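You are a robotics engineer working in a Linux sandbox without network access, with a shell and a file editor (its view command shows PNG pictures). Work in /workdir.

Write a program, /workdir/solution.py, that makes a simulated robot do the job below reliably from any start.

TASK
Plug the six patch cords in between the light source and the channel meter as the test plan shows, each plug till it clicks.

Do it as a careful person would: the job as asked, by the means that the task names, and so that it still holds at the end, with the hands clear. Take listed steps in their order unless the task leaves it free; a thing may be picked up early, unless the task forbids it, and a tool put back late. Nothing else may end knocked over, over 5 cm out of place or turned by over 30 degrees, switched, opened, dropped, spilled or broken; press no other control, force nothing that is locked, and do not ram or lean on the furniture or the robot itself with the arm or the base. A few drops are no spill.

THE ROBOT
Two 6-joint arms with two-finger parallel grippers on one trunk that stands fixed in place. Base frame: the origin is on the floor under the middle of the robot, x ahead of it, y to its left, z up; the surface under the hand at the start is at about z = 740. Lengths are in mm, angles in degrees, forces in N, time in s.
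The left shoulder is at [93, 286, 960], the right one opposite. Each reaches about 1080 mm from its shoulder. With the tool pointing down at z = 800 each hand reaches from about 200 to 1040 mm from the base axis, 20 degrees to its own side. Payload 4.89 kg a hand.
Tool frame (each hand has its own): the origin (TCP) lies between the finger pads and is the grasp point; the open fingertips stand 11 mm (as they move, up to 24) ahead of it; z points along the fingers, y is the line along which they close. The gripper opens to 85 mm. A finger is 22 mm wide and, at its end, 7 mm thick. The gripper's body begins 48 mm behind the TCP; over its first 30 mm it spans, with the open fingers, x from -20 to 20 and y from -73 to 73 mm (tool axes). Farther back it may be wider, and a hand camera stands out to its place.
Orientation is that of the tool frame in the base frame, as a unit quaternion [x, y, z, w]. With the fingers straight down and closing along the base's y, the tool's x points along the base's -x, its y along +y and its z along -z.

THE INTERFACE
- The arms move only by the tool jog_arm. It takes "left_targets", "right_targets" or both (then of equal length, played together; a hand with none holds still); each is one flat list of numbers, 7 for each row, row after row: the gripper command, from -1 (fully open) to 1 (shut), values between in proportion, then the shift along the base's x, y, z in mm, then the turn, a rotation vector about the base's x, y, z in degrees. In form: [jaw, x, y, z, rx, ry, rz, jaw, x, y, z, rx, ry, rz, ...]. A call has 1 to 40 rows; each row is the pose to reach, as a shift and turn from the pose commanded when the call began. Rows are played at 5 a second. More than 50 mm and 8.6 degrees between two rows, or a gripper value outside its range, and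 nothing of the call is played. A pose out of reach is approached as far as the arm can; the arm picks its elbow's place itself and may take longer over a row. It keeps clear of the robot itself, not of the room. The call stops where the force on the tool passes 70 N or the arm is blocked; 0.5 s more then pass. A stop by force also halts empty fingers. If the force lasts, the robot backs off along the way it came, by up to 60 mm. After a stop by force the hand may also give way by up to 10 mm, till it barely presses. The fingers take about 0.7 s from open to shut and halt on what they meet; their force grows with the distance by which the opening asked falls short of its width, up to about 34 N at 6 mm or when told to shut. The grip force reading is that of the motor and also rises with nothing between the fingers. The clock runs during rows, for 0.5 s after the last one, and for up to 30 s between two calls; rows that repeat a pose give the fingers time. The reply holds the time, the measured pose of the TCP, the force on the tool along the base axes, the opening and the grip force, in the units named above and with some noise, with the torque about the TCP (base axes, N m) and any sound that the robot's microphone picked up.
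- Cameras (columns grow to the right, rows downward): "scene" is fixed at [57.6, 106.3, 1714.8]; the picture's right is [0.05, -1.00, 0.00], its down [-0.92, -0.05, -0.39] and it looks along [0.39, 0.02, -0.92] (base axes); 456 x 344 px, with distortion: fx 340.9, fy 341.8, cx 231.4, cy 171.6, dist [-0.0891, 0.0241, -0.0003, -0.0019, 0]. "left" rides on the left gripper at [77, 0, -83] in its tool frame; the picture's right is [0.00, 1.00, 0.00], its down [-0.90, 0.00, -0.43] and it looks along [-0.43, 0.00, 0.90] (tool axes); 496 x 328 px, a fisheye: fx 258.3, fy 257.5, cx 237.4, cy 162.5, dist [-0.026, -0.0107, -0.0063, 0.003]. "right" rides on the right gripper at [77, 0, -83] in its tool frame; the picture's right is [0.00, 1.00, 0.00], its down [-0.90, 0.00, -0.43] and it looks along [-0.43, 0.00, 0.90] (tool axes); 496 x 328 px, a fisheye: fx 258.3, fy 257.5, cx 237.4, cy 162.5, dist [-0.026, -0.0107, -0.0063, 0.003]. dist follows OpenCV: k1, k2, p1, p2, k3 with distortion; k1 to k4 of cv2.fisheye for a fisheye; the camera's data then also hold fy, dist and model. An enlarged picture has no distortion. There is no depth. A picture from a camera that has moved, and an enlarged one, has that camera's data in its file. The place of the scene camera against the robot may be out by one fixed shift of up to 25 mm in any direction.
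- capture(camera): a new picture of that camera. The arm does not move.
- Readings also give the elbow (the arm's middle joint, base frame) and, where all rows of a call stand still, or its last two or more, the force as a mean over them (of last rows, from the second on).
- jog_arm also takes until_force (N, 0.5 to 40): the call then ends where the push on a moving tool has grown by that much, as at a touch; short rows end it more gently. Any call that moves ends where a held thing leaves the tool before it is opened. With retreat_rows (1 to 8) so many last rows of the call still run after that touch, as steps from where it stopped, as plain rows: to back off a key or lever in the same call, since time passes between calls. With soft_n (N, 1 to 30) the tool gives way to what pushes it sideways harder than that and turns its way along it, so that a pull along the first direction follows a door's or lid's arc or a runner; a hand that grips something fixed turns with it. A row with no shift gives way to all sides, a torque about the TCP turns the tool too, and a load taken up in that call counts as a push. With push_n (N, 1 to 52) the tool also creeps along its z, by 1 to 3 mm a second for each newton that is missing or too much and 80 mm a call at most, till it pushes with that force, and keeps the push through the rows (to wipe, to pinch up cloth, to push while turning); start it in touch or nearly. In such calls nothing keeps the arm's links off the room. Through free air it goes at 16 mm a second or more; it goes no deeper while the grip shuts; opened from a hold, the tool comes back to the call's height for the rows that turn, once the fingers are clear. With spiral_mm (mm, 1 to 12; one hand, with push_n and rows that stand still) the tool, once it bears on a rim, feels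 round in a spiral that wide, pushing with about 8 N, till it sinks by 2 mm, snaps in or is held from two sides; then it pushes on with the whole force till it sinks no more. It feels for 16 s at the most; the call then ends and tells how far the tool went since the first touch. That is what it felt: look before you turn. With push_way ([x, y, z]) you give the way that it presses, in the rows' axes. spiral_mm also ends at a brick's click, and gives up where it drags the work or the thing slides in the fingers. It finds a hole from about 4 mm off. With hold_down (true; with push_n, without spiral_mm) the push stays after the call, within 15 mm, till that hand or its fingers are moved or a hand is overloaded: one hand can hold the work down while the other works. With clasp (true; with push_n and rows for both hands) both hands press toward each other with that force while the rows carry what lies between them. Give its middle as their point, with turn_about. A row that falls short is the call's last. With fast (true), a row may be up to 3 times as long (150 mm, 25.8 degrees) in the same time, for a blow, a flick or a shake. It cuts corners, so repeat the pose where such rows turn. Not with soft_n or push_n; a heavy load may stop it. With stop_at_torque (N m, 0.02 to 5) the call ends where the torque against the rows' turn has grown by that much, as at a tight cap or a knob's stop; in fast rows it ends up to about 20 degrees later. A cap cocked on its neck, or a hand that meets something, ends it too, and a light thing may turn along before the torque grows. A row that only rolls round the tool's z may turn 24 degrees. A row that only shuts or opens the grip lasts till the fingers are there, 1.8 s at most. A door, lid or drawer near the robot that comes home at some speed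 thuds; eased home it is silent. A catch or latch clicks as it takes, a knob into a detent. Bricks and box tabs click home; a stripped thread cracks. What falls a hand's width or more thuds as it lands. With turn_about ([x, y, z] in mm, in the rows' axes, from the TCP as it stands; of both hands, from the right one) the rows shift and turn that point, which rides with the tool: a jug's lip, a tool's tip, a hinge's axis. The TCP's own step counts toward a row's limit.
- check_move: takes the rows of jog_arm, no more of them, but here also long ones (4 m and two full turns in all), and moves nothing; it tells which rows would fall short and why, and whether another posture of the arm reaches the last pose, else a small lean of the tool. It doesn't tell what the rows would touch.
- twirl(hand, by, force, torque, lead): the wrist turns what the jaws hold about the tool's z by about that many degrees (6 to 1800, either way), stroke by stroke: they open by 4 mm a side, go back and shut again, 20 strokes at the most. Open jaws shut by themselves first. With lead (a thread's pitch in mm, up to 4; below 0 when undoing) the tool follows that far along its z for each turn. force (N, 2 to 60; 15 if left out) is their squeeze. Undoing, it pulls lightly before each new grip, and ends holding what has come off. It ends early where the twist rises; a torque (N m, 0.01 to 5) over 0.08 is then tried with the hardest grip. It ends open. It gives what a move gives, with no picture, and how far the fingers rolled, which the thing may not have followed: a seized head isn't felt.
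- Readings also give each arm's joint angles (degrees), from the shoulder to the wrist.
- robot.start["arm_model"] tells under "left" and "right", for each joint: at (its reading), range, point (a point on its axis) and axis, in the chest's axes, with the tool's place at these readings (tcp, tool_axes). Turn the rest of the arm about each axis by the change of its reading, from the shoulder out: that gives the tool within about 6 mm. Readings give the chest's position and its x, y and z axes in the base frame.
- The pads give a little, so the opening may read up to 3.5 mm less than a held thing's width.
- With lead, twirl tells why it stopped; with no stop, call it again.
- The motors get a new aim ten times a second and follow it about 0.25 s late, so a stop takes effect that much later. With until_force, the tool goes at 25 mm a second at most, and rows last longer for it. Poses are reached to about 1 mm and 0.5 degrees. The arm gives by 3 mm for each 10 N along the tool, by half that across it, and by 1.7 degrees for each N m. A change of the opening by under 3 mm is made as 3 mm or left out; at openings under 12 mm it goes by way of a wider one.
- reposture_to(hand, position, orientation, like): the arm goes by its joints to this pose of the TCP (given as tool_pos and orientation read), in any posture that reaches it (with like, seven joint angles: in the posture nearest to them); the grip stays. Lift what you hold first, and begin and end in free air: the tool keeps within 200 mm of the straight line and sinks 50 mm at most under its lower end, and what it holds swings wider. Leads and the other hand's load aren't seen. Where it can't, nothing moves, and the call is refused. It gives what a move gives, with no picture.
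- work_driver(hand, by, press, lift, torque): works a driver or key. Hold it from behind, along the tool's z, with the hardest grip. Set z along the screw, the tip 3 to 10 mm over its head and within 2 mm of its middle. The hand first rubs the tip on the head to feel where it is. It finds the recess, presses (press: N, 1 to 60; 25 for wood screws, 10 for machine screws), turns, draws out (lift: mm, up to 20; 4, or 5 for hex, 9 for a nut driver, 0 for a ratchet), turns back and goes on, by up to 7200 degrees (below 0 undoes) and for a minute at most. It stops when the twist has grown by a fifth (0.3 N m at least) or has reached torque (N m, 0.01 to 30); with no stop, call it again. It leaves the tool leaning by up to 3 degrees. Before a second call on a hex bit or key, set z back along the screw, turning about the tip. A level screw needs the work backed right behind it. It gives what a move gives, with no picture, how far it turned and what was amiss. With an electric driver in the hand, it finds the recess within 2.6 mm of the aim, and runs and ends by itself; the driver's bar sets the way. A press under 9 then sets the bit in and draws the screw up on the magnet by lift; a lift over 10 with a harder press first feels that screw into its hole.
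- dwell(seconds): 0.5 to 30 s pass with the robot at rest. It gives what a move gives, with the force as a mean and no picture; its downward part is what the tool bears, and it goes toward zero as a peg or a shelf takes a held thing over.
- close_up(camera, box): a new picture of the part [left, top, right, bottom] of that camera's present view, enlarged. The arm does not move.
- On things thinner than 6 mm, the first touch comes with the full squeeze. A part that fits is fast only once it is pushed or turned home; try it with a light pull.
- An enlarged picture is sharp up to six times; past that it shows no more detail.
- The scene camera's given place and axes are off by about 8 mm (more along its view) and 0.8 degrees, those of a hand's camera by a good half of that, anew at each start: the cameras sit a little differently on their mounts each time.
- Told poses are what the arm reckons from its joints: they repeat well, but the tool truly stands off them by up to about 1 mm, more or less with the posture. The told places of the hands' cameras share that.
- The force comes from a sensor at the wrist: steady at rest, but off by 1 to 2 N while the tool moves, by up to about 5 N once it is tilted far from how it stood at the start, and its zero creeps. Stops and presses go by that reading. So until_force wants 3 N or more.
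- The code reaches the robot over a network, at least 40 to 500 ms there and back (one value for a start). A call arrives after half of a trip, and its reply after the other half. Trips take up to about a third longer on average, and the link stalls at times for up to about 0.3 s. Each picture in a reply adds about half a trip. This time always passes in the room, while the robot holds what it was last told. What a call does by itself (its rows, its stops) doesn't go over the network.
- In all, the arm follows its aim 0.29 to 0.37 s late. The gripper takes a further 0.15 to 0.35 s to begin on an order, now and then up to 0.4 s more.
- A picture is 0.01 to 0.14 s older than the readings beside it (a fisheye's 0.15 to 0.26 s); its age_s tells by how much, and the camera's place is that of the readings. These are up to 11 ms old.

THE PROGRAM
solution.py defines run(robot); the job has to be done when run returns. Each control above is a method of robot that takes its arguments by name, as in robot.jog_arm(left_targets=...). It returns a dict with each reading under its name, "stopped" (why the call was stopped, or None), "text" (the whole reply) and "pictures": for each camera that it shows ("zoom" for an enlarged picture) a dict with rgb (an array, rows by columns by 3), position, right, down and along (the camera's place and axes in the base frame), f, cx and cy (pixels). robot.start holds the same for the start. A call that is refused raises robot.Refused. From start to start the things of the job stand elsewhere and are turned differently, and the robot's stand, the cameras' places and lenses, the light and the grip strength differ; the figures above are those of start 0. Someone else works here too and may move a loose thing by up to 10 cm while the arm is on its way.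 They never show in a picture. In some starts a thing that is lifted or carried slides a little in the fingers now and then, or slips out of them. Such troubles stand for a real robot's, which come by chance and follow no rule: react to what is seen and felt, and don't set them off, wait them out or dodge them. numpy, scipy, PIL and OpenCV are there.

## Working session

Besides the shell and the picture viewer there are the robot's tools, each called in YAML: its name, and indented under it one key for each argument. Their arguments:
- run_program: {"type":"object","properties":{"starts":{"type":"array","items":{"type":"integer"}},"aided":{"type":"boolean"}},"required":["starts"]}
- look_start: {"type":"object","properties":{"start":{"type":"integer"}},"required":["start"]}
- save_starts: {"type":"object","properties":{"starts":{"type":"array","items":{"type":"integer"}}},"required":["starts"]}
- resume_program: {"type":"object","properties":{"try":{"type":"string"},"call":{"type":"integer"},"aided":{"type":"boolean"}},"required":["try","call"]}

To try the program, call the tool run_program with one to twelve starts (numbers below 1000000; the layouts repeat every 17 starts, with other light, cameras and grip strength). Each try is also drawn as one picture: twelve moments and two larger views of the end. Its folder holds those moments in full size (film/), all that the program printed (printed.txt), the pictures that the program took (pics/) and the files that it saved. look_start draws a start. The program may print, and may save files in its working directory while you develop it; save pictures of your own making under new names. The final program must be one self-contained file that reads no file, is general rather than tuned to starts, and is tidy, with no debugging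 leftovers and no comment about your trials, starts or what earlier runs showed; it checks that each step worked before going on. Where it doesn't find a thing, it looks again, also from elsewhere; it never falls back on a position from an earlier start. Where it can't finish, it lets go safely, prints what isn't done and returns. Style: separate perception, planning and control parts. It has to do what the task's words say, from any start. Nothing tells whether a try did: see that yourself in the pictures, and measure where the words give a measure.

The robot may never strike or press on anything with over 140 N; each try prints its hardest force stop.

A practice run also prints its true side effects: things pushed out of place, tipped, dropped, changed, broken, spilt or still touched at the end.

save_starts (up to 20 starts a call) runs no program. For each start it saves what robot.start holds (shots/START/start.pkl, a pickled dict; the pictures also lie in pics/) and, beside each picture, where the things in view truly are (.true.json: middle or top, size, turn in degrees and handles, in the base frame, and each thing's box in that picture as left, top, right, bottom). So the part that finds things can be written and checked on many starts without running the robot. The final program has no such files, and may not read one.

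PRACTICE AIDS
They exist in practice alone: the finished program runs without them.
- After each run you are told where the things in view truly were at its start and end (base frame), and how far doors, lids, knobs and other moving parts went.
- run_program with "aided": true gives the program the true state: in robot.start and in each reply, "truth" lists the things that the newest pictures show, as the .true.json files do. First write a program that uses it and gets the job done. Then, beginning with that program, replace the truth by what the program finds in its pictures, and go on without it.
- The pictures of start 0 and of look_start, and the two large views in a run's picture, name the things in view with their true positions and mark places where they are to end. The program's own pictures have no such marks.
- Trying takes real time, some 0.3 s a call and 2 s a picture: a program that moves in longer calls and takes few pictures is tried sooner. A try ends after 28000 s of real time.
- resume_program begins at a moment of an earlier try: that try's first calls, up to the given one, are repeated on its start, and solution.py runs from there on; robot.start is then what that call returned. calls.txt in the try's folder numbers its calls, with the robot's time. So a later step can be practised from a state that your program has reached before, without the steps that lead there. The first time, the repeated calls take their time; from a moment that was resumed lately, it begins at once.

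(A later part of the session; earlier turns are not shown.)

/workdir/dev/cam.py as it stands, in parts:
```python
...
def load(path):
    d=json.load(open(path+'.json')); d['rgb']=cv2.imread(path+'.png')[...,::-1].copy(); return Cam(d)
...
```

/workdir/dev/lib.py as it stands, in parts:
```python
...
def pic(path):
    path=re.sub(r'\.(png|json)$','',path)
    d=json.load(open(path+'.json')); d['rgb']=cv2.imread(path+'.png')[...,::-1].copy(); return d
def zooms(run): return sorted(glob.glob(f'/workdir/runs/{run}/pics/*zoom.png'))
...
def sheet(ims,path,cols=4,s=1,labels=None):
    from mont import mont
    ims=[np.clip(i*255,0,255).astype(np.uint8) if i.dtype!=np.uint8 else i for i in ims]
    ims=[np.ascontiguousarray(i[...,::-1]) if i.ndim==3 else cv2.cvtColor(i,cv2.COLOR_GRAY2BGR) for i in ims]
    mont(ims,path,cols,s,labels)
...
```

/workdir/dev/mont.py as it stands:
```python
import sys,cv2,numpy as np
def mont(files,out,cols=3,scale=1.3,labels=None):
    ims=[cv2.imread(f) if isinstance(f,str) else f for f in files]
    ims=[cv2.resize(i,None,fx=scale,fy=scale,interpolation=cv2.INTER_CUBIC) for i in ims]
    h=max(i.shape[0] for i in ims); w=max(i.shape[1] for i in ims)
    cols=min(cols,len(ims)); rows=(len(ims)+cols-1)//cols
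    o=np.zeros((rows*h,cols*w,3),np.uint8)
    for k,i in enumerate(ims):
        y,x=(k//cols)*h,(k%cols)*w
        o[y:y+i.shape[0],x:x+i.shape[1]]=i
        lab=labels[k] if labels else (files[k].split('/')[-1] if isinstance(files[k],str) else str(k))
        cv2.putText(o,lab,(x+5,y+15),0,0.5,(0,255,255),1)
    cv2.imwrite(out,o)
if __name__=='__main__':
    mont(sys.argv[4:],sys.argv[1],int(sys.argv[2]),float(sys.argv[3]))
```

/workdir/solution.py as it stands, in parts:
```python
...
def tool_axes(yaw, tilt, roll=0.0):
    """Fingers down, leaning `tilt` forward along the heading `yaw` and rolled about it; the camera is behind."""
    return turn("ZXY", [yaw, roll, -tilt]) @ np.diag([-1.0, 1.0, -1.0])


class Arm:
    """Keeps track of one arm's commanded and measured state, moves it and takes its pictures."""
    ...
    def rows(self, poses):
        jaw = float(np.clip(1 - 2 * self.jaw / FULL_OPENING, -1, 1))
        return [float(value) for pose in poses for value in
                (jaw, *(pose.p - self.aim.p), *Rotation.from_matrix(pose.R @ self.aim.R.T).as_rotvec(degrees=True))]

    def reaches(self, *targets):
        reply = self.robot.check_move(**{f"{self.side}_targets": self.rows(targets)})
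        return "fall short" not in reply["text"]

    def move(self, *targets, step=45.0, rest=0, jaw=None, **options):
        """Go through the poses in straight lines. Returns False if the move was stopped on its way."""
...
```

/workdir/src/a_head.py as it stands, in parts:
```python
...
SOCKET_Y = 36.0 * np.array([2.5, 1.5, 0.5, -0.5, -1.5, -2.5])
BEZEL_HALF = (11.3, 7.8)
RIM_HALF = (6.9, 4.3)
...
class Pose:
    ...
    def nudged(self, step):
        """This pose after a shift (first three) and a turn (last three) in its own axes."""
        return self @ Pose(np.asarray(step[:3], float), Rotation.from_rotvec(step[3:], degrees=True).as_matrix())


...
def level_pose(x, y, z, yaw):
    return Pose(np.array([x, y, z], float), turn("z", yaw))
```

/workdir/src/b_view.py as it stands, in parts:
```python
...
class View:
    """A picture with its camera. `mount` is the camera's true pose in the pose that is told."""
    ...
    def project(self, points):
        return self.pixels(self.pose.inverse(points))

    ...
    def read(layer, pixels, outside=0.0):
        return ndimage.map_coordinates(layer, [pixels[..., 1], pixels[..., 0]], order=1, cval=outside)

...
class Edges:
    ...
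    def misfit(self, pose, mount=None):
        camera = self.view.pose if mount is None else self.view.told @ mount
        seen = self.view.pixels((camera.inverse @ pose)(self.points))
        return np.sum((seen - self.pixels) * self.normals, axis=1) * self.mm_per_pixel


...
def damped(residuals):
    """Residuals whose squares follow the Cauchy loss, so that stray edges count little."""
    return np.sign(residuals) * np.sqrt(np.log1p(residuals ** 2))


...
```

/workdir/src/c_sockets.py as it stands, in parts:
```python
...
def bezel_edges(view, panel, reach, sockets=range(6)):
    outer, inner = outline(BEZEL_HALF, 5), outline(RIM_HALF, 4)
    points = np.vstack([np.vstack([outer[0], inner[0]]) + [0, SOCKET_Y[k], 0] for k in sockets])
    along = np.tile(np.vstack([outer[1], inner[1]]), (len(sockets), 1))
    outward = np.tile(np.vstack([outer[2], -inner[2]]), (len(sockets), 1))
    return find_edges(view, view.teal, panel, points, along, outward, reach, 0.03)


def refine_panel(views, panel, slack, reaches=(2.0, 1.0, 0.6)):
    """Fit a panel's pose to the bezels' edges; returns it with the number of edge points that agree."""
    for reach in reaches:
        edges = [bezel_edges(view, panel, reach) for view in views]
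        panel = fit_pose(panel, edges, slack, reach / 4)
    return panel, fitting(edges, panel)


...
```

View /workdir/v/a.png

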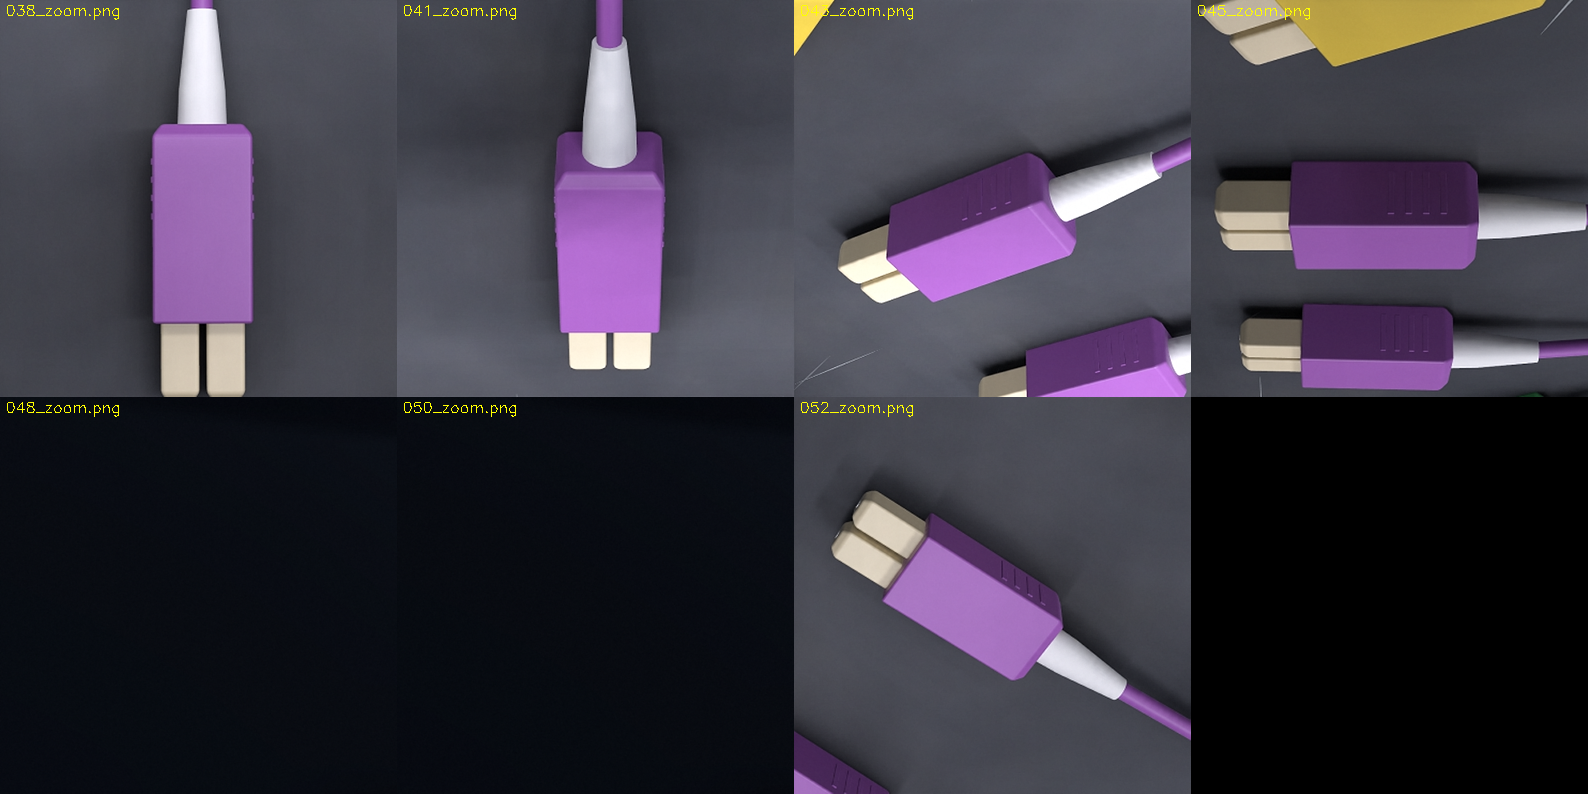

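View /workdir/start0/pics/000_scene.png

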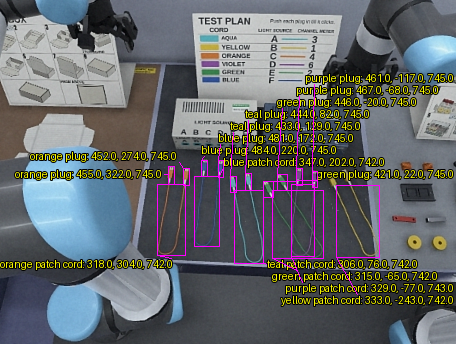

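```bash
cd /workdir && cat > dev/t1.py <<'EOF'
import sys; sys.path.insert(0,'/workdir/dev'); exec(open('/workdir/dev/lib.py').read())
for run in ('007_start0','007_start22'):
    cal=pickle.load(open(f'runs/{run}/cal.pkl','rb')); z=zooms(run)
    for side,idx in (('left',range(3,9)),('right',range(9,15))):
        mp,mR,pp,pR=cal[side]; mount=Pose(mp,mR); panel=Pose(pp,pR)
        vs=[View(pic(z[i]),mount) for i in idx]
        edges=[bezel_edges(v,refine_panel([v],panel,[2,2,2,0,0,1])[0],0.8) for v in vs]
        def res(x,s=0.1):
            m=mount.nudged(x[:6]); p=panel.nudged([*x[6:9],0,0,x[9]]); out=[]
            for e in edges:
                pts=e.points.copy(); k=np.argmin(np.abs(pts[:,1:2]-SOCKET_Y),axis=1); y=pts[:,1]-SOCKET_Y[k]; zz=pts[:,2]
                for j,(h,ax) in enumerate(((BEZEL_HALF[0],1),(BEZEL_HALF[1],2),(RIM_HALF[0],1),(RIM_HALF[1],2))):
                    c=y if ax==1 else zz
                    sel=np.abs(np.abs(c)-h)<1e-6
                    pts[sel,ax]+=np.sign(c[sel])*x[10+j]
                    if j<2: pts[sel,0]+=x[14]
                out.append(replace(e,points=pts).misfit(p,m))
            return np.concatenate(out)
        r=least_squares(lambda x:np.concatenate([damped(res(x)/0.1),x[:6]/3]),np.zeros(15))
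        print(run,side,r.x,np.median(np.abs(res(r.x))))
        if run=='007_start0' and side=='right':
            ims=[]
            for v in vs:
                c=v.project(panel([0,18,0])).astype(int); ims.append(cv2.resize(v.picture['rgb'][c[1]-40:c[1]+40,c[0]-50:c[0]+50],None,fx=5,fy=5,interpolation=cv2.INTER_CUBIC))
            sheet(ims,'v/a.png',3)
EOF
python3 dev/t1.py
```

```text
007_start0 left [ 0.67 -0.82 -0.25 -0.24 -0.16  0.13 -0.24  0.08  0.34 -0.2   0.16 -0.53  0.28 -0.27  0.29] 0.08774958334277647
007_start0 right [ 0.55 -2.21  0.29 -0.53 -0.18  0.3   0.07 -0.1  -0.55 -0.33  0.3  -0.43  0.17 -0.31  0.3 ] 0.09766390225423952
007_start22 left [ 0.37 -0.4  -0.42 -0.19 -0.09  0.02 -0.19  0.05  0.57 -0.05  0.29 -0.44  0.18 -0.26  0.32] 0.07147963083666779
007_start22 right [ 0.56 -0.39 -0.32 -0.1  -0.15  0.08 -0.19  0.03  0.03 -0.13  0.36 -0.3   0.28 -0.21  0.3 ] 0.07599175310419441
```

View /workdir/v/a.png

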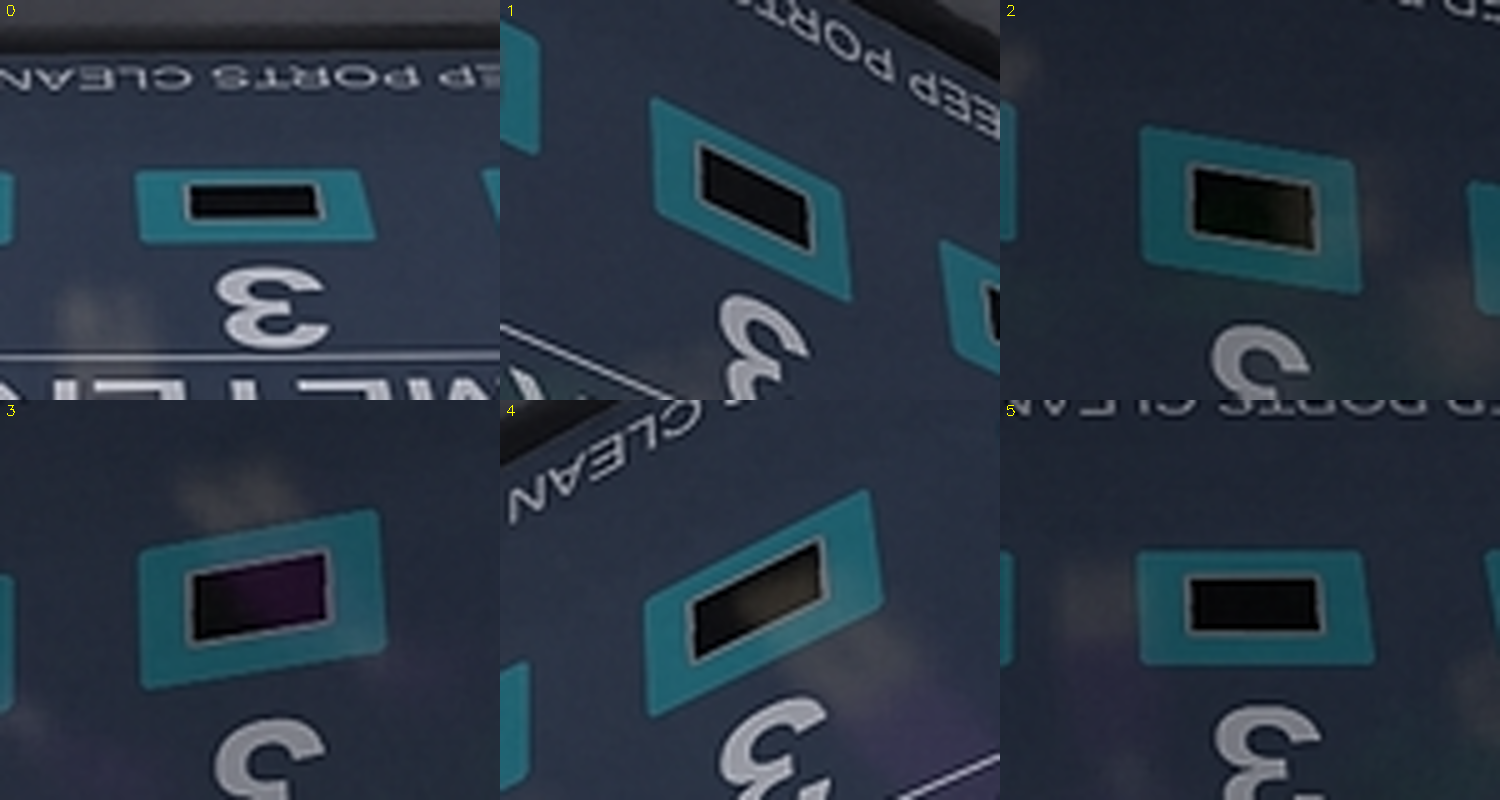

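```bash
cd /workdir && cat > dev/t1.py <<'EOF'
import sys; sys.path.insert(0,'/workdir/dev'); exec(open('/workdir/dev/lib.py').read())
BEZEL_HALF=(11.55,7.4); RIM_HALF=(7.1,4.05)
for run in ('007_start0','007_start22'):
    cal=pickle.load(open(f'runs/{run}/cal.pkl','rb')); z=zooms(run)
    for side,idx in (('left',range(3,9)),('right',range(9,15))):
        mp,mR,pp,pR=cal[side]; mount=Pose(mp,mR); panel=Pose(pp,pR)
        vs=[View(pic(z[i]),mount) for i in idx]
        edges=[bezel_edges(v,refine_panel([v],panel,[2,2,2,0,0,1])[0],0.8) for v in vs]
        def res(x,free=False):
            m=mount.nudged(x[:6]); p=panel.nudged([*x[6:9],0,0,x[9]]); out=[]
            for i,e in enumerate(edges):
                pts=e.points.copy(); k=np.argmin(np.abs(pts[:,1:2]-SOCKET_Y),axis=1); y=pts[:,1]-SOCKET_Y[k]; zz=pts[:,2]
                for j,(h,ax) in enumerate(((BEZEL_HALF[0],1),(BEZEL_HALF[1],2),(RIM_HALF[0],1),(RIM_HALF[1],2))):
                    c=y if ax==1 else zz
                    sel=np.abs(np.abs(c)-h)<1e-6
                    pts[sel,ax]+=np.sign(c[sel])*x[10+j]
                    if j<2: pts[sel,0]+=x[14]; pts[sel,2]+=x[15]; pts[sel,1]+=x[16]
                out.append(replace(e,points=pts).misfit(p.nudged([*x[17+3*i:20+3*i],0,0,0]),m))
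            return np.concatenate(out)
        r=least_squares(lambda x:np.concatenate([damped(res(x)/0.1),x[:6]/3,x[17:]/0.3]),np.zeros(17+18))
        print(run,side,r.x[:10],r.x[10:17],np.median(np.abs(res(r.x))));print('  ',r.x[17:])
EOF
python3 dev/t1.py
```

```text
007_start0 left [-1.9  -0.62 -0.36 -0.24  0.48 -0.25 -0.32  0.03  0.71  0.47] [-0.08 -0.18  0.08  0.01  0.42 -0.14 -0.1 ] 0.05858082846369035
   [-0.01 -0.    0.17  0.03  0.17  0.07 -0.06  0.1  -0.21  0.09  0.14  0.04  0.03 -0.08 -0.02 -0.08 -0.33 -0.05]
007_start0 right [ 0.69 -0.39 -0.08 -0.19 -0.16  0.15 -0.03  0.14  0.36 -0.18] [ 0.07 -0.02 -0.03 -0.03  0.41 -0.09 -0.09] 0.04574392223988692
   [ 0.27 -0.12 -0.22 -0.39 -0.13 -0.12  0.26  0.02  0.56  0.03  0.08 -0.43 -0.25  0.14  0.22  0.09  0.02 -0.02]
007_start22 left [-0.54 -0.61 -0.16 -0.11  0.15 -0.1  -0.36  0.09 -0.03  0.19] [ 0.04 -0.03 -0.03 -0.01  0.44 -0.1  -0.1 ] 0.035992566923784663
   [-0.01 -0.3  -0.25  0.04 -0.11 -0.14 -0.09  0.17  0.09  0.08  0.18  0.06 -0.02  0.1   0.06  0.01 -0.04  0.17]
007_start22 right [-0.18 -0.68 -0.44 -0.18  0.08 -0.07 -0.33  0.18  0.16  0.12] [ 0.12  0.06  0.07  0.06  0.43 -0.13 -0.1 ] 0.04681455328756699
   [-0.    0.03 -0.06  0.15 -0.07 -0.24 -0.14  0.08 -0.02  0.16  0.06  0.09 -0.05 -0.04  0.2  -0.11 -0.05  0.02]
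```

```bash
cd /workdir && cat > dev/t2.py <<'EOF'
import sys; sys.path.insert(0,'/workdir/dev'); exec(open('/workdir/dev/lib.py').read())
# hand-picked corner triangulation through a wire model overlay
run='007_start0'
cal=pickle.load(open(f'runs/{run}/cal.pkl','rb')); z=zooms(run)
mp,mR,pp,pR=cal['right']; mount=Pose(mp,mR)
vs=[View(pic(z[i]),mount) for i in (15,16,17,18,21)]
for f in glob.glob('shots/0/**/*.true.json',recursive=True):
    for t in json.load(open(f)) if isinstance(json.load(open(f)),list) else json.load(open(f)).get('things',[]):
        if t['name']=='purple plug': print(f,t)
sheet([v.picture['rgb'] for v in vs],'v/a.png',3,1.3)
EOF
python3 dev/t2.py
```

```text
shots/0/pics/000_scene.true.json {'name': 'purple plug', 'centre': [467.0, -68.0, 745.0], 'size': [14.0, 11.0, 54.0], 'yaw': -98.0, 'tilt': 90, 'foot_top_z': [740.0, 751.0], 'box': [296, 168, 302, 185]}
shots/0/pics/000_scene.true.json {'name': 'purple plug', 'centre': [461.0, -117.0, 745.0], 'size': [14.0, 11.0, 54.0], 'yaw': -95.0, 'tilt': 90, 'foot_top_z': [740.0, 751.0], 'box': [312, 171, 317, 187]}
shots/0/pics/000_right.true.json {'name': 'purple plug', 'centre': [467.0, -68.0, 745.0], 'size': [14.0, 11.0, 54.0], 'yaw': -98.0, 'tilt': 90, 'foot_top_z': [740.0, 751.0], 'box': [273, 35, 287, 69]}
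shots/0/pics/000_right.true.json {'name': 'purple plug', 'centre': [461.0, -117.0, 745.0], 'size': [14.0, 11.0, 54.0], 'yaw': -95.0, 'tilt': 90, 'foot_top_z': [740.0, 751.0], 'box': [244, 31, 255, 64]}
shots/0/pics/000_left.true.json {'name': 'purple plug', 'centre': [467.0, -68.0, 745.0], 'size': [14.0, 11.0, 54.0], 'yaw': -98.0, 'tilt': 90, 'foot_top_z': [740.0, 751.0], 'box': [12, 31, 28, 60]}
shots/0/pics/000_left.true.json {'name': 'purple plug', 'centre': [461.0, -117.0, 745.0], 'size': [14.0, 11.0, 54.0], 'yaw': -95.0, 'tilt': 90, 'foot_top_z': [740.0, 751.0], 'box': [2, 33, 18, 63]}
```

View /workdir/v/a.png

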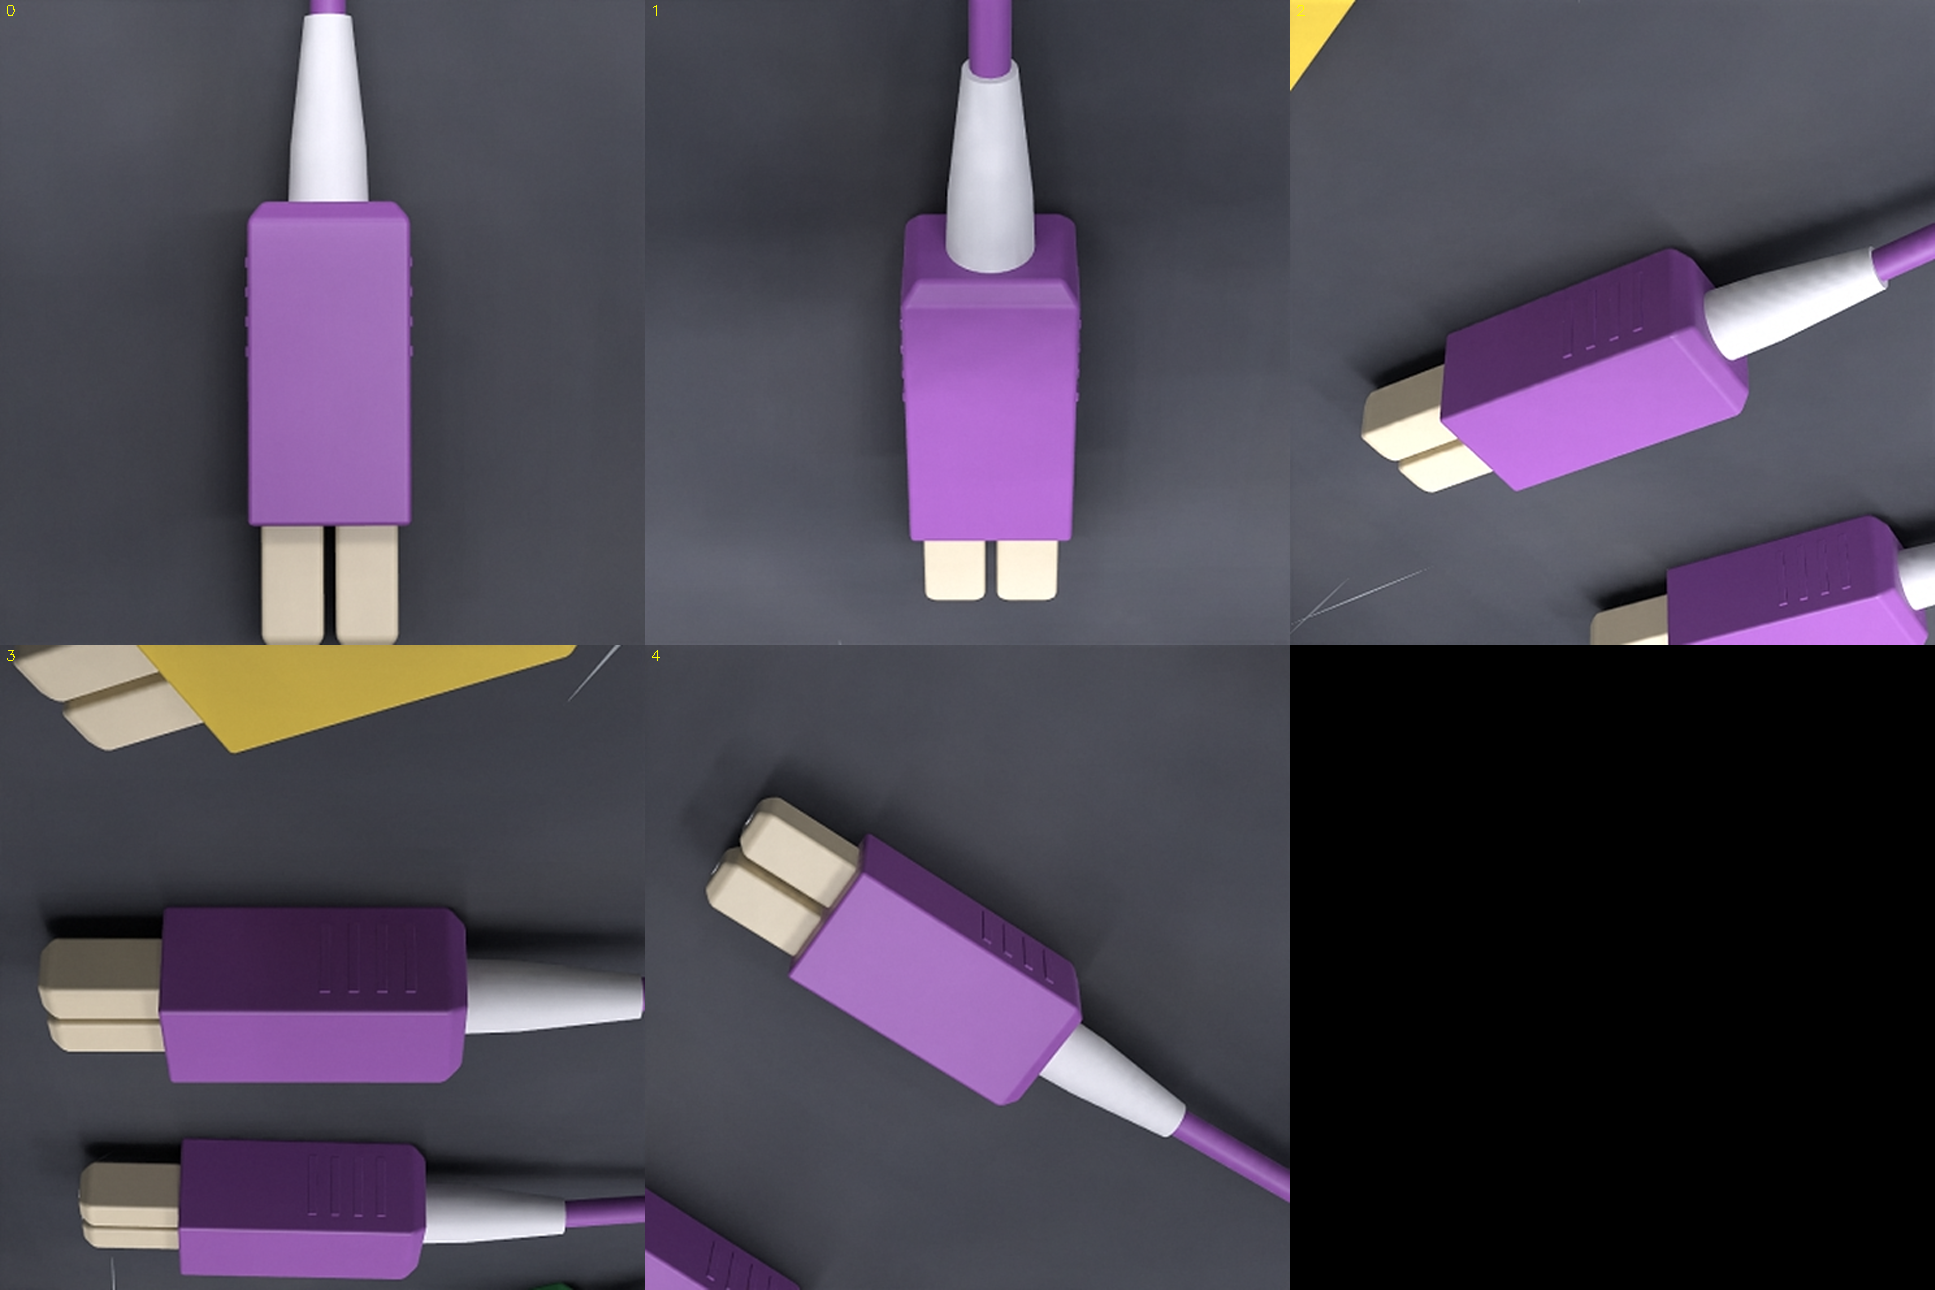

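```bash
cd /workdir && cat > dev/t2.py <<'EOF'
import sys; sys.path.insert(0,'/workdir/dev'); exec(open('/workdir/dev/lib.py').read())
run='007_start0'
cal=pickle.load(open(f'runs/{run}/cal.pkl','rb')); z=zooms(run)
mp,mR,pp,pR=cal['right']; mount=Pose(mp,mR)
vs=[View(pic(z[i]),mount) for i in (15,16,17,18,21)]
names=['W','H','L','Lc','Wc','Hc','T','Wt','Ht','B','Rb','Re','Tc']
x0=[7,5.5,26,28,5.6,4,10.5,6,3,44,3.5,2.1,9.3]
def obs(d):
    W,H,L,Lc,Wc,Hc,T,Wt,Ht,B,Rb,Re,Tc=d
    return [(0,(248.5,525),(0,-W,H)),(0,(411,525),(0,W,H)),(0,(248,221),(-L,-W,H)),(0,(410,221),(-L,W,H)),(0,(263,202),(-Lc,-Wc,Hc)),(0,(395,202),(-Lc,Wc,Hc)),
     (0,(304,15),(-B,-Re,0)),(0,(352,15),(-B,Re,0)),(0,(289,202),(-Lc,-Rb,0)),(0,(369,202),(-Lc,Rb,0)),(0,(261,633),(Tc,-Wt,Ht)),(0,(398,633),(Tc,Wt,Ht)),
     (1,(910,541),(0,-W,H)),(1,(1072,541),(0,W,H)),(1,(902,308),(-L,-W,H)),(1,(1079,308),(-L,W,H)),(1,(917,281),(-Lc,-Wc,Hc)),(1,(1063,281),(-Lc,Wc,Hc)),
     (3,(160,1011),(0,-W,H)),(3,(172,1082),(0,W,H)),(3,(165,908),(0,-W,-H)),(3,(447,908),(-L,-W,-H)),(3,(451,1011),(-L,-W,H)),(3,(443,1082),(-L,W,H)),
     (3,(53,990),(Tc,-Wt,Ht)),(3,(56,939),(Tc,-Wt,-Ht)),(3,(67,1051),(Tc,Wt,Ht)),(3,(39,983),(T,-Wt+1,Ht-1)),(3,(643,997),(-B,0,0)),
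     (2,(1440,417),(0,-W,H)),(2,(1515,491),(0,W,H)),(2,(1448,336),(0,-W,-H)),
     (4,(789,975),(0,W,H)),(4,(863,871),(0,-W,H)),(4,(868,834),(0,-W,-H)),(4,(1001,1105),(-L,W,H)),(4,(1177,1121),(-B,0,0))]
def res(x):
    P=level_pose(x[0],x[1],x[2],x[3]); out=[]
    for k,uv,pt in obs(x[4:17]):
        u=(np.array(uv)-[645*(k%3),645*(k//3)]+0.5)/1.3-0.5
        out+=list(vs[k].project(P(pt)+x[17+3*k:20+3*k])-u)
    return np.concatenate([out,x[17:]/0.3])
r=least_squares(res,[478,-118,745.5,-5]+x0+[0]*15)
print(r.x[:4],dict(zip(names,r.x[4:17].round(2))),r.x[17:],np.abs(r.fun).mean())
EOF
python3 dev/t2.py
```

```text
[ 477.35 -118.05  745.78   -4.92] {'W': np.float64(6.69), 'H': np.float64(5.24), 'L': np.float64(25.17), 'Lc': np.float64(26.9), 'Wc': np.float64(5.51), 'Hc': np.float64(4.2), 'T': np.float64(11.0), 'Wt': np.float64(5.78), 'Ht': np.float64(2.53), 'B': np.float64(43.09), 'Rb': np.float64(3.42), 'Re': np.float64(2.05), 'Tc': np.float64(9.56)} [ 0.11  0.12 -0.25  0.12  0.13  0.   -0.12  0.07 -0.08  0.04 -0.25  0.39 -0.15 -0.06 -0.06] 0.5193141201867155
```

```bash
cd /workdir && ls runs/005_start0/pics | tr '\n' ' '; ls runs/005_start0/film | tr '\n' ' '; python3 dev/mont.py v/a.png 3 0.8 $(ls runs/005_start0/pics/*zoom.png | tail -6); cat dev/e3.py | head -70
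```

```text
000_left.json 000_left.png 000_right.json 000_right.png 000_scene.json 000_scene.png 010_zoom.json 010_zoom.png 014_zoom.json 014_zoom.png 020_zoom.json 020_zoom.png 028_zoom.json 028_zoom.png 033_zoom.json 033_zoom.png 040_zoom.json 040_zoom.png 047_zoom.json 047_zoom.png 054_zoom.json 054_zoom.png 060_zoom.json 060_zoom.png 067_zoom.json 067_zoom.png 092_right.json 092_right.png 093_zoom.json 093_zoom.png 102_right.json 102_right.png 103_zoom.json 103_zoom.png 104_scene.json 104_scene.png 00_0s.png 01_12s.png 02_17s.png 03_29s.png 04_41s.png 05_56s.png 06_62s.png 07_75s.png 08_86s.png 09_97s.png 10_103s.png 11_105s.png def jw(o): return 1-2*o/85.
def extra(r):
    return [l for l in r['text'].split('\n') if not l.startswith(('right','left','time','chest'))]
def run(robot):
    b=B(robot)
    yaw=-5; T=15
    R=ori(yaw,T); ax=np.array([np.cos(np.radians(yaw)),np.sin(np.radians(yaw)),0])
    p=np.array([455.86,-116.55,766.5])
    b.move('right',p+[0,0,40],R,jaw=jw(32),hold=2)
    b.move('right',p,step=15,hold=2)
    r=b.move('right',jaw=1,hold=2)
    b.move('right',p+[0,0,50],step=25)
    a=np.array([np.cos(np.radians(-1.7)),np.sin(np.radians(-1.7)),0])
    R2=ori(-1.7,T)
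    c=np.array([497.0,-166.3,807.0])
    def settle(q):
        b.move('right',q,R2,hold=2,step=20)
        for i in range(2):
            if np.abs(b.pose('right')[0]-q).max()>0.25: b.move('right',q,R2,hold=1)
    settle(c-a*20); b.zoom('right',[190,180,285,275])
    settle(c-a*4); b.zoom('right',[190,180,285,275])
    for dy,dz in [(0,2.0),(0,1.2),(0,-1.2),(0,-2.0),(1.2,0),(-1.2,0),(2,0),(-2,0)]:
        settle(c-a*3+[0,dy,dz]); p0=b.pose('right')[0]
        r=b.move('right',p0+a*9,step=1,hold=0,until_force=5)
        print('PROBE',dy,dz,p0-c,'->',b.pose('right')[0]-c,r['right_wrist_force'],extra(r))
        b.zoom('right',[190,180,285,275])
        b.move('right',b.pose('right')[0]-a*7,hold=0)
    settle(c-a*3)
    for k in range(16):
        r=b.move('right',b.pose('right')[0]+a*1.2,hold=2); print('STEP',b.pose('right')[0]-c,r['right_mean force'],extra(r),[x for x in r.keys() if 'sound' in x])
        if r['right_wrist_force'][0]<-18: break
    print(r['text'],list(r.keys()))
    b.cap('right'); b.zoom('right',[190,180,285,275]); 
    for k in range(4):
        r=b.move('right',b.pose('right')[0]-a*0.8,hold=2); print('PULL',b.pose('right')[0]-c,r['right_mean force'],extra(r))
        if r['right_wrist_force'][0]>4: break
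    b.move('right',jaw=jw(24),hold=3)
    b.move('right',b.pose('right')[0]+[-10,0,40],step=20)
    b.cap('right'); b.zoom('right',[190,130,285,225]); 
    b.cap('scene')
```

View /workdir/v/a.png

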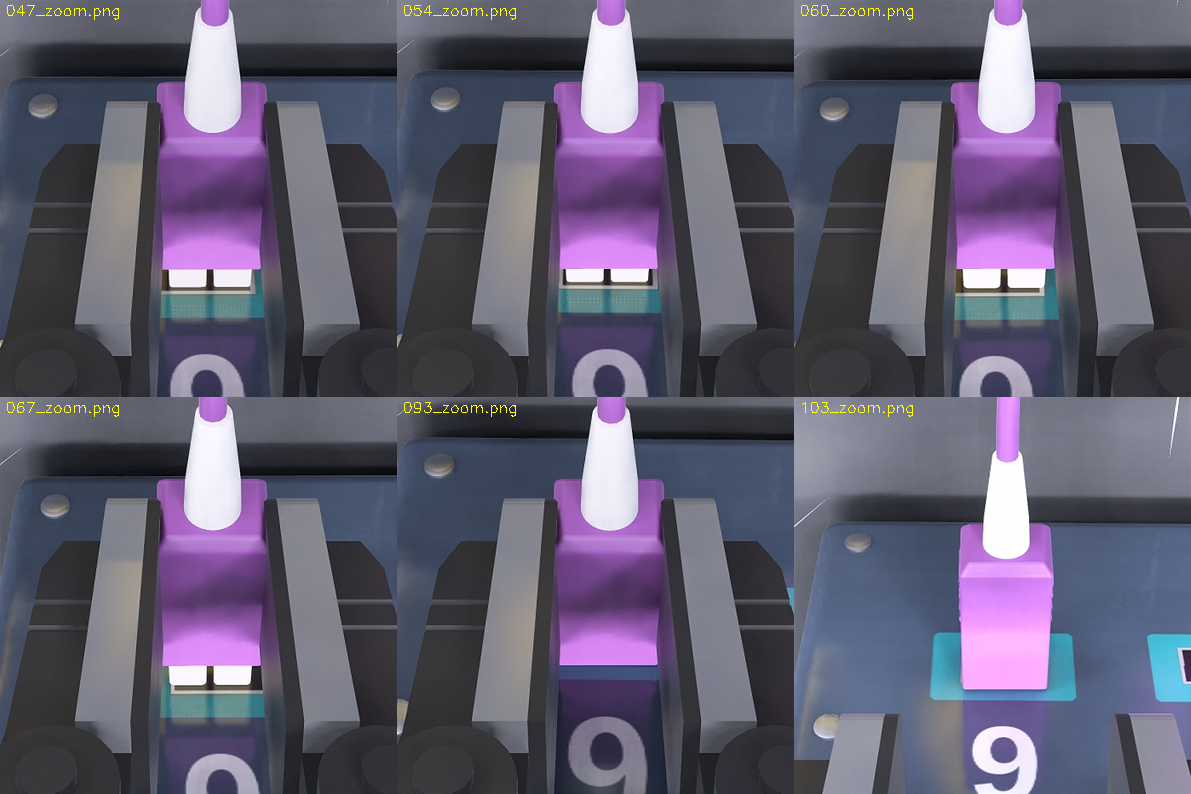

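```bash
cd /workdir && cut -c1-170 runs/005_start0/printed.txt | grep -E "PROBE|STEP|PULL" ; cat > dev/e6.py <<'EOF'
def run(robot):
    arms={s:Arm(robot,s) for s in ('left','right')}
    park={'left':Pose(np.array([380,560,1080.]),tool_axes(0,0)),'right':Pose(np.array([380,-560,1080.]),tool_axes(0,0))}
    for s in arms: arms[s].move(park[s])
    for s,sg in (('left',1),('right',-1)):
        a=arms[s]; a.move(Pose(np.array([480,sg*100,950.]),tool_axes(0,15)))
        for yaw in (0,-60*sg,60*sg):
            print(s,'yaw',yaw)
            for x in (650,500,350,260):
                print(x,' '.join('%4d:%s'%(y*sg,'ok' if a.reaches(Pose(np.array([x,y*sg,880.]),tool_axes(yaw,15)),Pose(np.array([x,y*sg,766.]),tool_axes(yaw,15))) else '--') for y in (400,200,0,-200,-400)))
        a.move(park[s])
EOF
cat src/*.py dev/e6.py > solution.py
```

```text
PROBE 0 2.0 [-3.1  0.   1.6] -> [ 2.  -0.1  1.9] [-0.6, 0.1, -1.1] ["stopped in row 9 (right hand): the force on the tool changed by as much as was asked; the commanded p
PROBE 0 1.2 [-2.4  0.3  1.3] -> [2.  0.5 1. ] [-0.2, -0.9, -0.2] ["stopped in row 9 (right hand): the force on the tool changed by as much as was asked; the commanded pos
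PROBE 0 -1.2 [-2.8  0.3 -1. ] -> [ 4.5 -0.1 -1.1] [2.0, -0.3, -1.4] ["stopped in row 10 (right hand): the force on the tool changed by as much as was asked; the commanded
PROBE 0 -2.0 [-3.3  0.4 -1.9] -> [ 3.5  0.  -1.1] [0.9, 0.0, -0.2] ["stopped in row 9 (right hand): the force on the tool changed by as much as was asked; the commanded p
PROBE 1.2 0 [-2.9  0.8 -0.3] -> [ 3.7  0.4 -0.5] [0.3, -1.8, -2.0] ["stopped in row 10 (right hand): the force on the tool changed by as much as was asked; the commanded 
PROBE -1.2 0 [-2.6 -0.7  0.5] -> [ 4.8 -0.5 -0.7] [-2.6, 0.6, -0.3] []
PROBE 2 0 [-2.8  2.3 -0.1] -> [ 2.8  1.3 -0.2] [0.7, -0.4, -0.2] ["stopped in row 10 (right hand): the force on the tool changed by as much as was asked; the commanded po
PROBE -2 0 [-2.3 -1.8 -0.4] -> [ 2.6 -1.6 -0.6] [1.2, 0.1, -1.0] ["stopped in row 9 (right hand): the force on the tool changed by as much as was asked; the commanded pos
STEP [-1.5  0.   0.4] [1.28, -0.04, -0.84] [] []
STEP [-0.4 -0.1  0.3] [1.2, -0.31, -1.11] [] []
STEP [ 1.2 -0.2  0.4] [1.49, -0.6, -1.34] [] []
STEP [ 2.4 -0.1  0.4] [1.69, -0.6, -1.16] [] []
STEP [ 3.1  0.1 -0.2] [0.41, -0.12, -2.86] [] []
STEP [ 3.9  0.3 -0.1] [-0.85, -0.06, -2.75] [] []
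STEP [ 5.  -0.2 -0.3] [-2.17, -0.87, -2.47] [] []
STEP [ 5.8 -0.3 -0.1] [-2.92, -0.65, -3.17] [] []
STEP [ 7.2 -0.2 -0.1] [-3.46, -0.68, -2.03] [] []
STEP [ 7.4 -0.2 -0.1] [-4.59, -0.62, -2.44] [] []
STEP [ 8.1 -0.1 -0.3] [-7.01, -0.91, -0.44] [] []
STEP [ 8.3 -0.1 -0.2] [-8.79, -0.78, -1.24] [] []
STEP [ 8.5 -0.1 -0.3] [-10.24, -0.75, 0.84] [] []
STEP [10.9 -0.1 -0.3] [-10.14, -1.21, 0.51] [] []
STEP [11.  -0.1 -0.2] [-10.18, -0.95, -0.66] [] []
STEP [12.5 -0.4 -0.1] [-9.81, -0.87, -1.14] ['heard: snap'] []
PULL [12.6 -0.4 -0.2] [-9.33, -0.9, -1.18] []
PULL [12.6 -0.5 -0.2] [-7.13, -0.4, -1.55] []
PULL [12.6 -0.5 -0.2] [-4.38, -0.09, -2.3] []
PULL [12.5 -0.5 -0.3] [-1.77, 0.1, -2.97] []
```

run_program:
  starts: [0]
  aided: true

```text
start 0: the program ran to its end; ended at 24 s after 126 calls; force stops 0; side effects: none; picture: runs/008_start0/film.png
truly, at the start (base frame, mm): orange patch cord middle [318.0, 304.0, 742.0]; orange plug middle [455.0, 322.0, 745.0], turned -93.0 degrees; orange plug middle [452.0, 274.0, 745.0], turned -93.0 degrees; blue patch cord middle [347.0, 202.0, 742.0]; blue plug middle [484.0, 220.0, 745.0], turned -93.0 degrees; blue plug middle [481.0, 172.0, 745.0], turned -93.0 degrees; teal patch cord middle [306.0, 76.0, 742.0]; teal plug middle [433.0, 129.0, 745.0], turned -77.0 degrees; teal plug middle [444.0, 82.0, 745.0], turned -77.0 degrees; green patch cord middle [315.0, -65.0, 742.0]; green plug middle [421.0, 22.0, 745.0], turned -67.0 degrees; green plug middle [446.0, -20.0, 745.0], turned -62.0 degrees; purple patch cord middle [329.0, -77.0, 743.0]; purple plug middle [467.0, -68.0, 745.0], turned -98.0 degrees; purple plug middle [461.0, -117.0, 745.0], turned -95.0 degrees; yellow patch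 cord middle [333.0, -243.0, 742.0]
truly, at the end (base frame, mm): orange patch cord middle [318.0, 304.0, 742.0]; orange plug middle [455.0, 322.0, 745.0], turned -93.0 degrees; orange plug middle [452.0, 274.0, 745.0], turned -93.0 degrees; blue patch cord middle [347.0, 202.0, 742.0]; blue plug middle [484.0, 220.0, 745.0], turned -93.0 degrees; blue plug middle [481.0, 172.0, 745.0], turned -93.0 degrees; teal patch cord middle [306.0, 76.0, 742.0]; teal plug middle [433.0, 129.0, 745.0], turned -77.0 degrees; teal plug middle [444.0, 82.0, 745.0], turned -77.0 degrees; green patch cord middle [315.0, -65.0, 742.0]; green plug middle [421.0, 22.0, 745.0], turned -67.0 degrees; green plug middle [446.0, -20.0, 745.0], turned -62.0 degrees; purple patch cord middle [329.0, -77.0, 743.0]; purple plug middle [467.0, -68.0, 745.0], turned -98.0 degrees; purple plug middle [461.0, -117.0, 745.0], turned -95.0 degrees; yellow patch cord middle [333.0, -243.0, 742.0]
left yaw 0
650  400:ok  200:ok    0:ok -200:ok -400:--
500  400:ok  200:ok    0:ok -200:ok -400:ok
350  400:--  200:ok    0:ok -200:ok -400:--
260  400:--  200:--    0:ok -200:-- -400:--
left yaw -60
650  400:ok  200:ok    0:ok -200:ok -400:--
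500  400:ok  200:ok    0:ok -200:ok -400:ok
350  400:--  200:ok    0:ok -200:ok -400:ok
260  400:--  200:--    0:ok -200:ok -400:--
left yaw 60
650  400:ok  200:ok    0:ok -200:ok -400:--
500  400:ok  200:ok    0:ok -200:ok -400:--
350  400:--  200:ok    0:ok -200:ok -400:ok
260  400:--  200:ok    0:ok -200:-- -400:--
right yaw 0
650 -400:ok -200:ok    0:ok  200:ok  400:--
500 -400:ok -200:ok    0:ok  200:ok  400:ok
350 -400:-- -200:ok    0:ok  200:ok  400:--
260 -400:-- -200:--    0:ok  200:--  400:--
right yaw 60
650 -400:ok -200:ok    0:ok  200:ok  400:--
500 -400:ok -200:ok    0:ok  200:ok  400:ok
350 -400:-- -200:ok    0:ok  200:ok  400:ok
260 -400:-- -200:--    0:ok  200:ok  400:--
right yaw -60
650 -400:ok -200:ok    0:ok  200:ok  400:--
500 -400:ok -200:ok    0:ok  200:ok  400:--
350 -400:-- -200:ok    0:ok  200:ok  400:--
260 -400:-- -200:ok    0:ok  200:--  400:--
```

```bash
cd /workdir && cat > dev/e6.py <<'EOF'
def run(robot):
    arms={s:Arm(robot,s) for s in ('left','right')}
    park={'left':Pose(np.array([380,560,1080.]),tool_axes(0,0)),'right':Pose(np.array([380,-560,1080.]),tool_axes(0,0))}
    for s in arms: arms[s].move(park[s])
    a=arms['left']; a.move(Pose(np.array([480,100,950.]),tool_axes(0,15)))
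    for x,y in ((350,400),(260,200),(350,-400),(650,-400),(260,-200),(350,330),(400,400)):
        r=robot.check_move(left_targets=a.rows([Pose(np.array([x,y,880.]),tool_axes(0,15)),Pose(np.array([x,y,766.]),tool_axes(0,15))]))
        print(x,y,r['text'][:420], [k for k in r.keys() if k not in ('text',)])
    print({k:[j['range'] for j in (v['joints'] if 'joints' in v else v)] if 0 else str(v)[:900] for k,v in robot.start['arm_model'].items() if k=='left'})
EOF
cat src/*.py dev/e6.py > solution.py
```

```text
(no output)
```

run_program:
  starts: [0]
  aided: true

```text
start 0: the program ran to its end; ended at 8 s after 10 calls; force stops 0; side effects: none; picture: runs/009_start0/film.png
truly, at the start (base frame, mm): orange patch cord middle [318.0, 304.0, 742.0]; orange plug middle [455.0, 322.0, 745.0], turned -93.0 degrees; orange plug middle [452.0, 274.0, 745.0], turned -93.0 degrees; blue patch cord middle [347.0, 202.0, 742.0]; blue plug middle [484.0, 220.0, 745.0], turned -93.0 degrees; blue plug middle [481.0, 172.0, 745.0], turned -93.0 degrees; teal patch cord middle [306.0, 76.0, 742.0]; teal plug middle [433.0, 129.0, 745.0], turned -77.0 degrees; teal plug middle [444.0, 82.0, 745.0], turned -77.0 degrees; green patch cord middle [315.0, -65.0, 742.0]; green plug middle [421.0, 22.0, 745.0], turned -67.0 degrees; green plug middle [446.0, -20.0, 745.0], turned -62.0 degrees; purple patch cord middle [329.0, -77.0, 743.0]; purple plug middle [467.0, -68.0, 745.0], turned -98.0 degrees; purple plug middle [461.0, -117.0, 745.0], turned -95.0 degrees; yellow patch cord middle [333.0, -243.0, 742.0]
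truly, at the end (base frame, mm): orange patch cord middle [318.0, 304.0, 742.0]; orange plug middle [455.0, 322.0, 745.0], turned -93.0 degrees; orange plug middle [452.0, 274.0, 745.0], turned -93.0 degrees; blue patch cord middle [347.0, 202.0, 742.0]; blue plug middle [484.0, 220.0, 745.0], turned -93.0 degrees; blue plug middle [481.0, 172.0, 745.0], turned -93.0 degrees; teal patch cord middle [306.0, 76.0, 742.0]; teal plug middle [433.0, 129.0, 745.0], turned -77.0 degrees; teal plug middle [444.0, 82.0, 745.0], turned -77.0 degrees; green patch cord middle [315.0, -65.0, 742.0]; green plug middle [421.0, 22.0, 745.0], turned -67.0 degrees; green plug middle [446.0, -20.0, 745.0], turned -62.0 degrees; purple patch cord middle [329.0, -77.0, 743.0]; purple plug middle [467.0, -68.0, 745.0], turned -98.0 degrees; purple plug middle [461.0, -117.0, 745.0], turned -95.0 degrees; yellow patch cord middle [333.0, -243.0, 742.0]
 pose) ['stopped', 'left hand would fall short', 'truth', 'pictures']
260 200 left hand would fall short: row 2 (row 2: the arm would meet the robot's body; short by 64.0 mm and 0.0 degrees; no clear posture reaches the last pose from here; it does with the tool turned by [-14.0, 0.0, -4.0] degrees about the base axes) ['stopped', 'left hand would fall short', 'truth', 'pictures']
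350 -400 left hand would fall short: row 1, 2 (row 1: the arm would meet the other arm; short by 53.0 mm and 0.0 degrees; no clear posture reaches the last pose from here; it does with the tool turned by [-10.0, 11.0, -3.0] degrees about the base axes) ['stopped', 'left hand would fall short', 'truth', 'pictures']
650 -400 left hand would fall short: row 1, 2 (row 1: joint 3 at its end (1 is at the shoulder); short by 64.0 mm and 0.0 degrees; no clear posture reaches the last pose from here) ['stopped', 'left hand would fall short', 'truth', 'pictures']
260 -200 left hand would fall short: row 2 (row 2: the arm would meet the other arm; short by 51.0 mm and 0.0 degrees; no clear posture reaches the last pose from here; it does with the tool turned by [-14.0, 0.0, -4.0] degrees about the base axes) ['stopped', 'left hand would fall short', 'truth', 'pictures']
350 330 left hand would fall short: row 2 (row 2: the arm would meet the robot's body; short by 93.0 mm and 0.0 degrees; another posture of the arm reaches the last pose) ['stopped', 'left hand would fall short', 'truth', 'pictures']
400 400 left hand would fall short: row 2 (row 2: the arm would meet the robot's body; short by 20.0 mm and 0.0 degrees; no clear posture reaches the last pose from here; it does with the tool turned by [-14.0, 0.0, -4.0] degrees about the base axes) ['stopped', 'left hand would fall short', 'truth', 'pictures']
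{'left': "{'at': [-13.95, 8.3, 0.0, 87.13, 95.39, 89.93, -13.94], 'range': [[-170.0, 170.0], [-95.0, 112.0], [0.0, 0.0], [2.0, 164.0], [-66.0, 273.0], [-170.0, 170.0], [-175.0, 175.0]], 'point': [[60.0, 420.0, 0.0], [93.3, 286.1, 0.0], [93.3, 286.1, 0.0], [121.2, 428.0, 420.5], [500.0, 522.1, 383.5], [530.6, 398.8, 383.5], [627.6, 422.8, 283.4]], 'axis': [[0.0, 0.0, -1.0], [-0.241, 0.9705, 0.0], [0.0, 0.0, 0.0], [-0.241, 0.9705, 0.0], [0.241, -0.9705, 0.0], [0.9705, 0.241, -0.0006], [0.0003, 0.0013, 1.0]], 'slides': [False, False, False, False, False, False, False], 'tcp': [627.6, 422.6, 141.3], 'tool_axes': [[-1.0, -0.0001, 0.0003], [-0.0001, 1.0, -0.0013], [-0.0003, -0.0013, -1.0]]}"}
```

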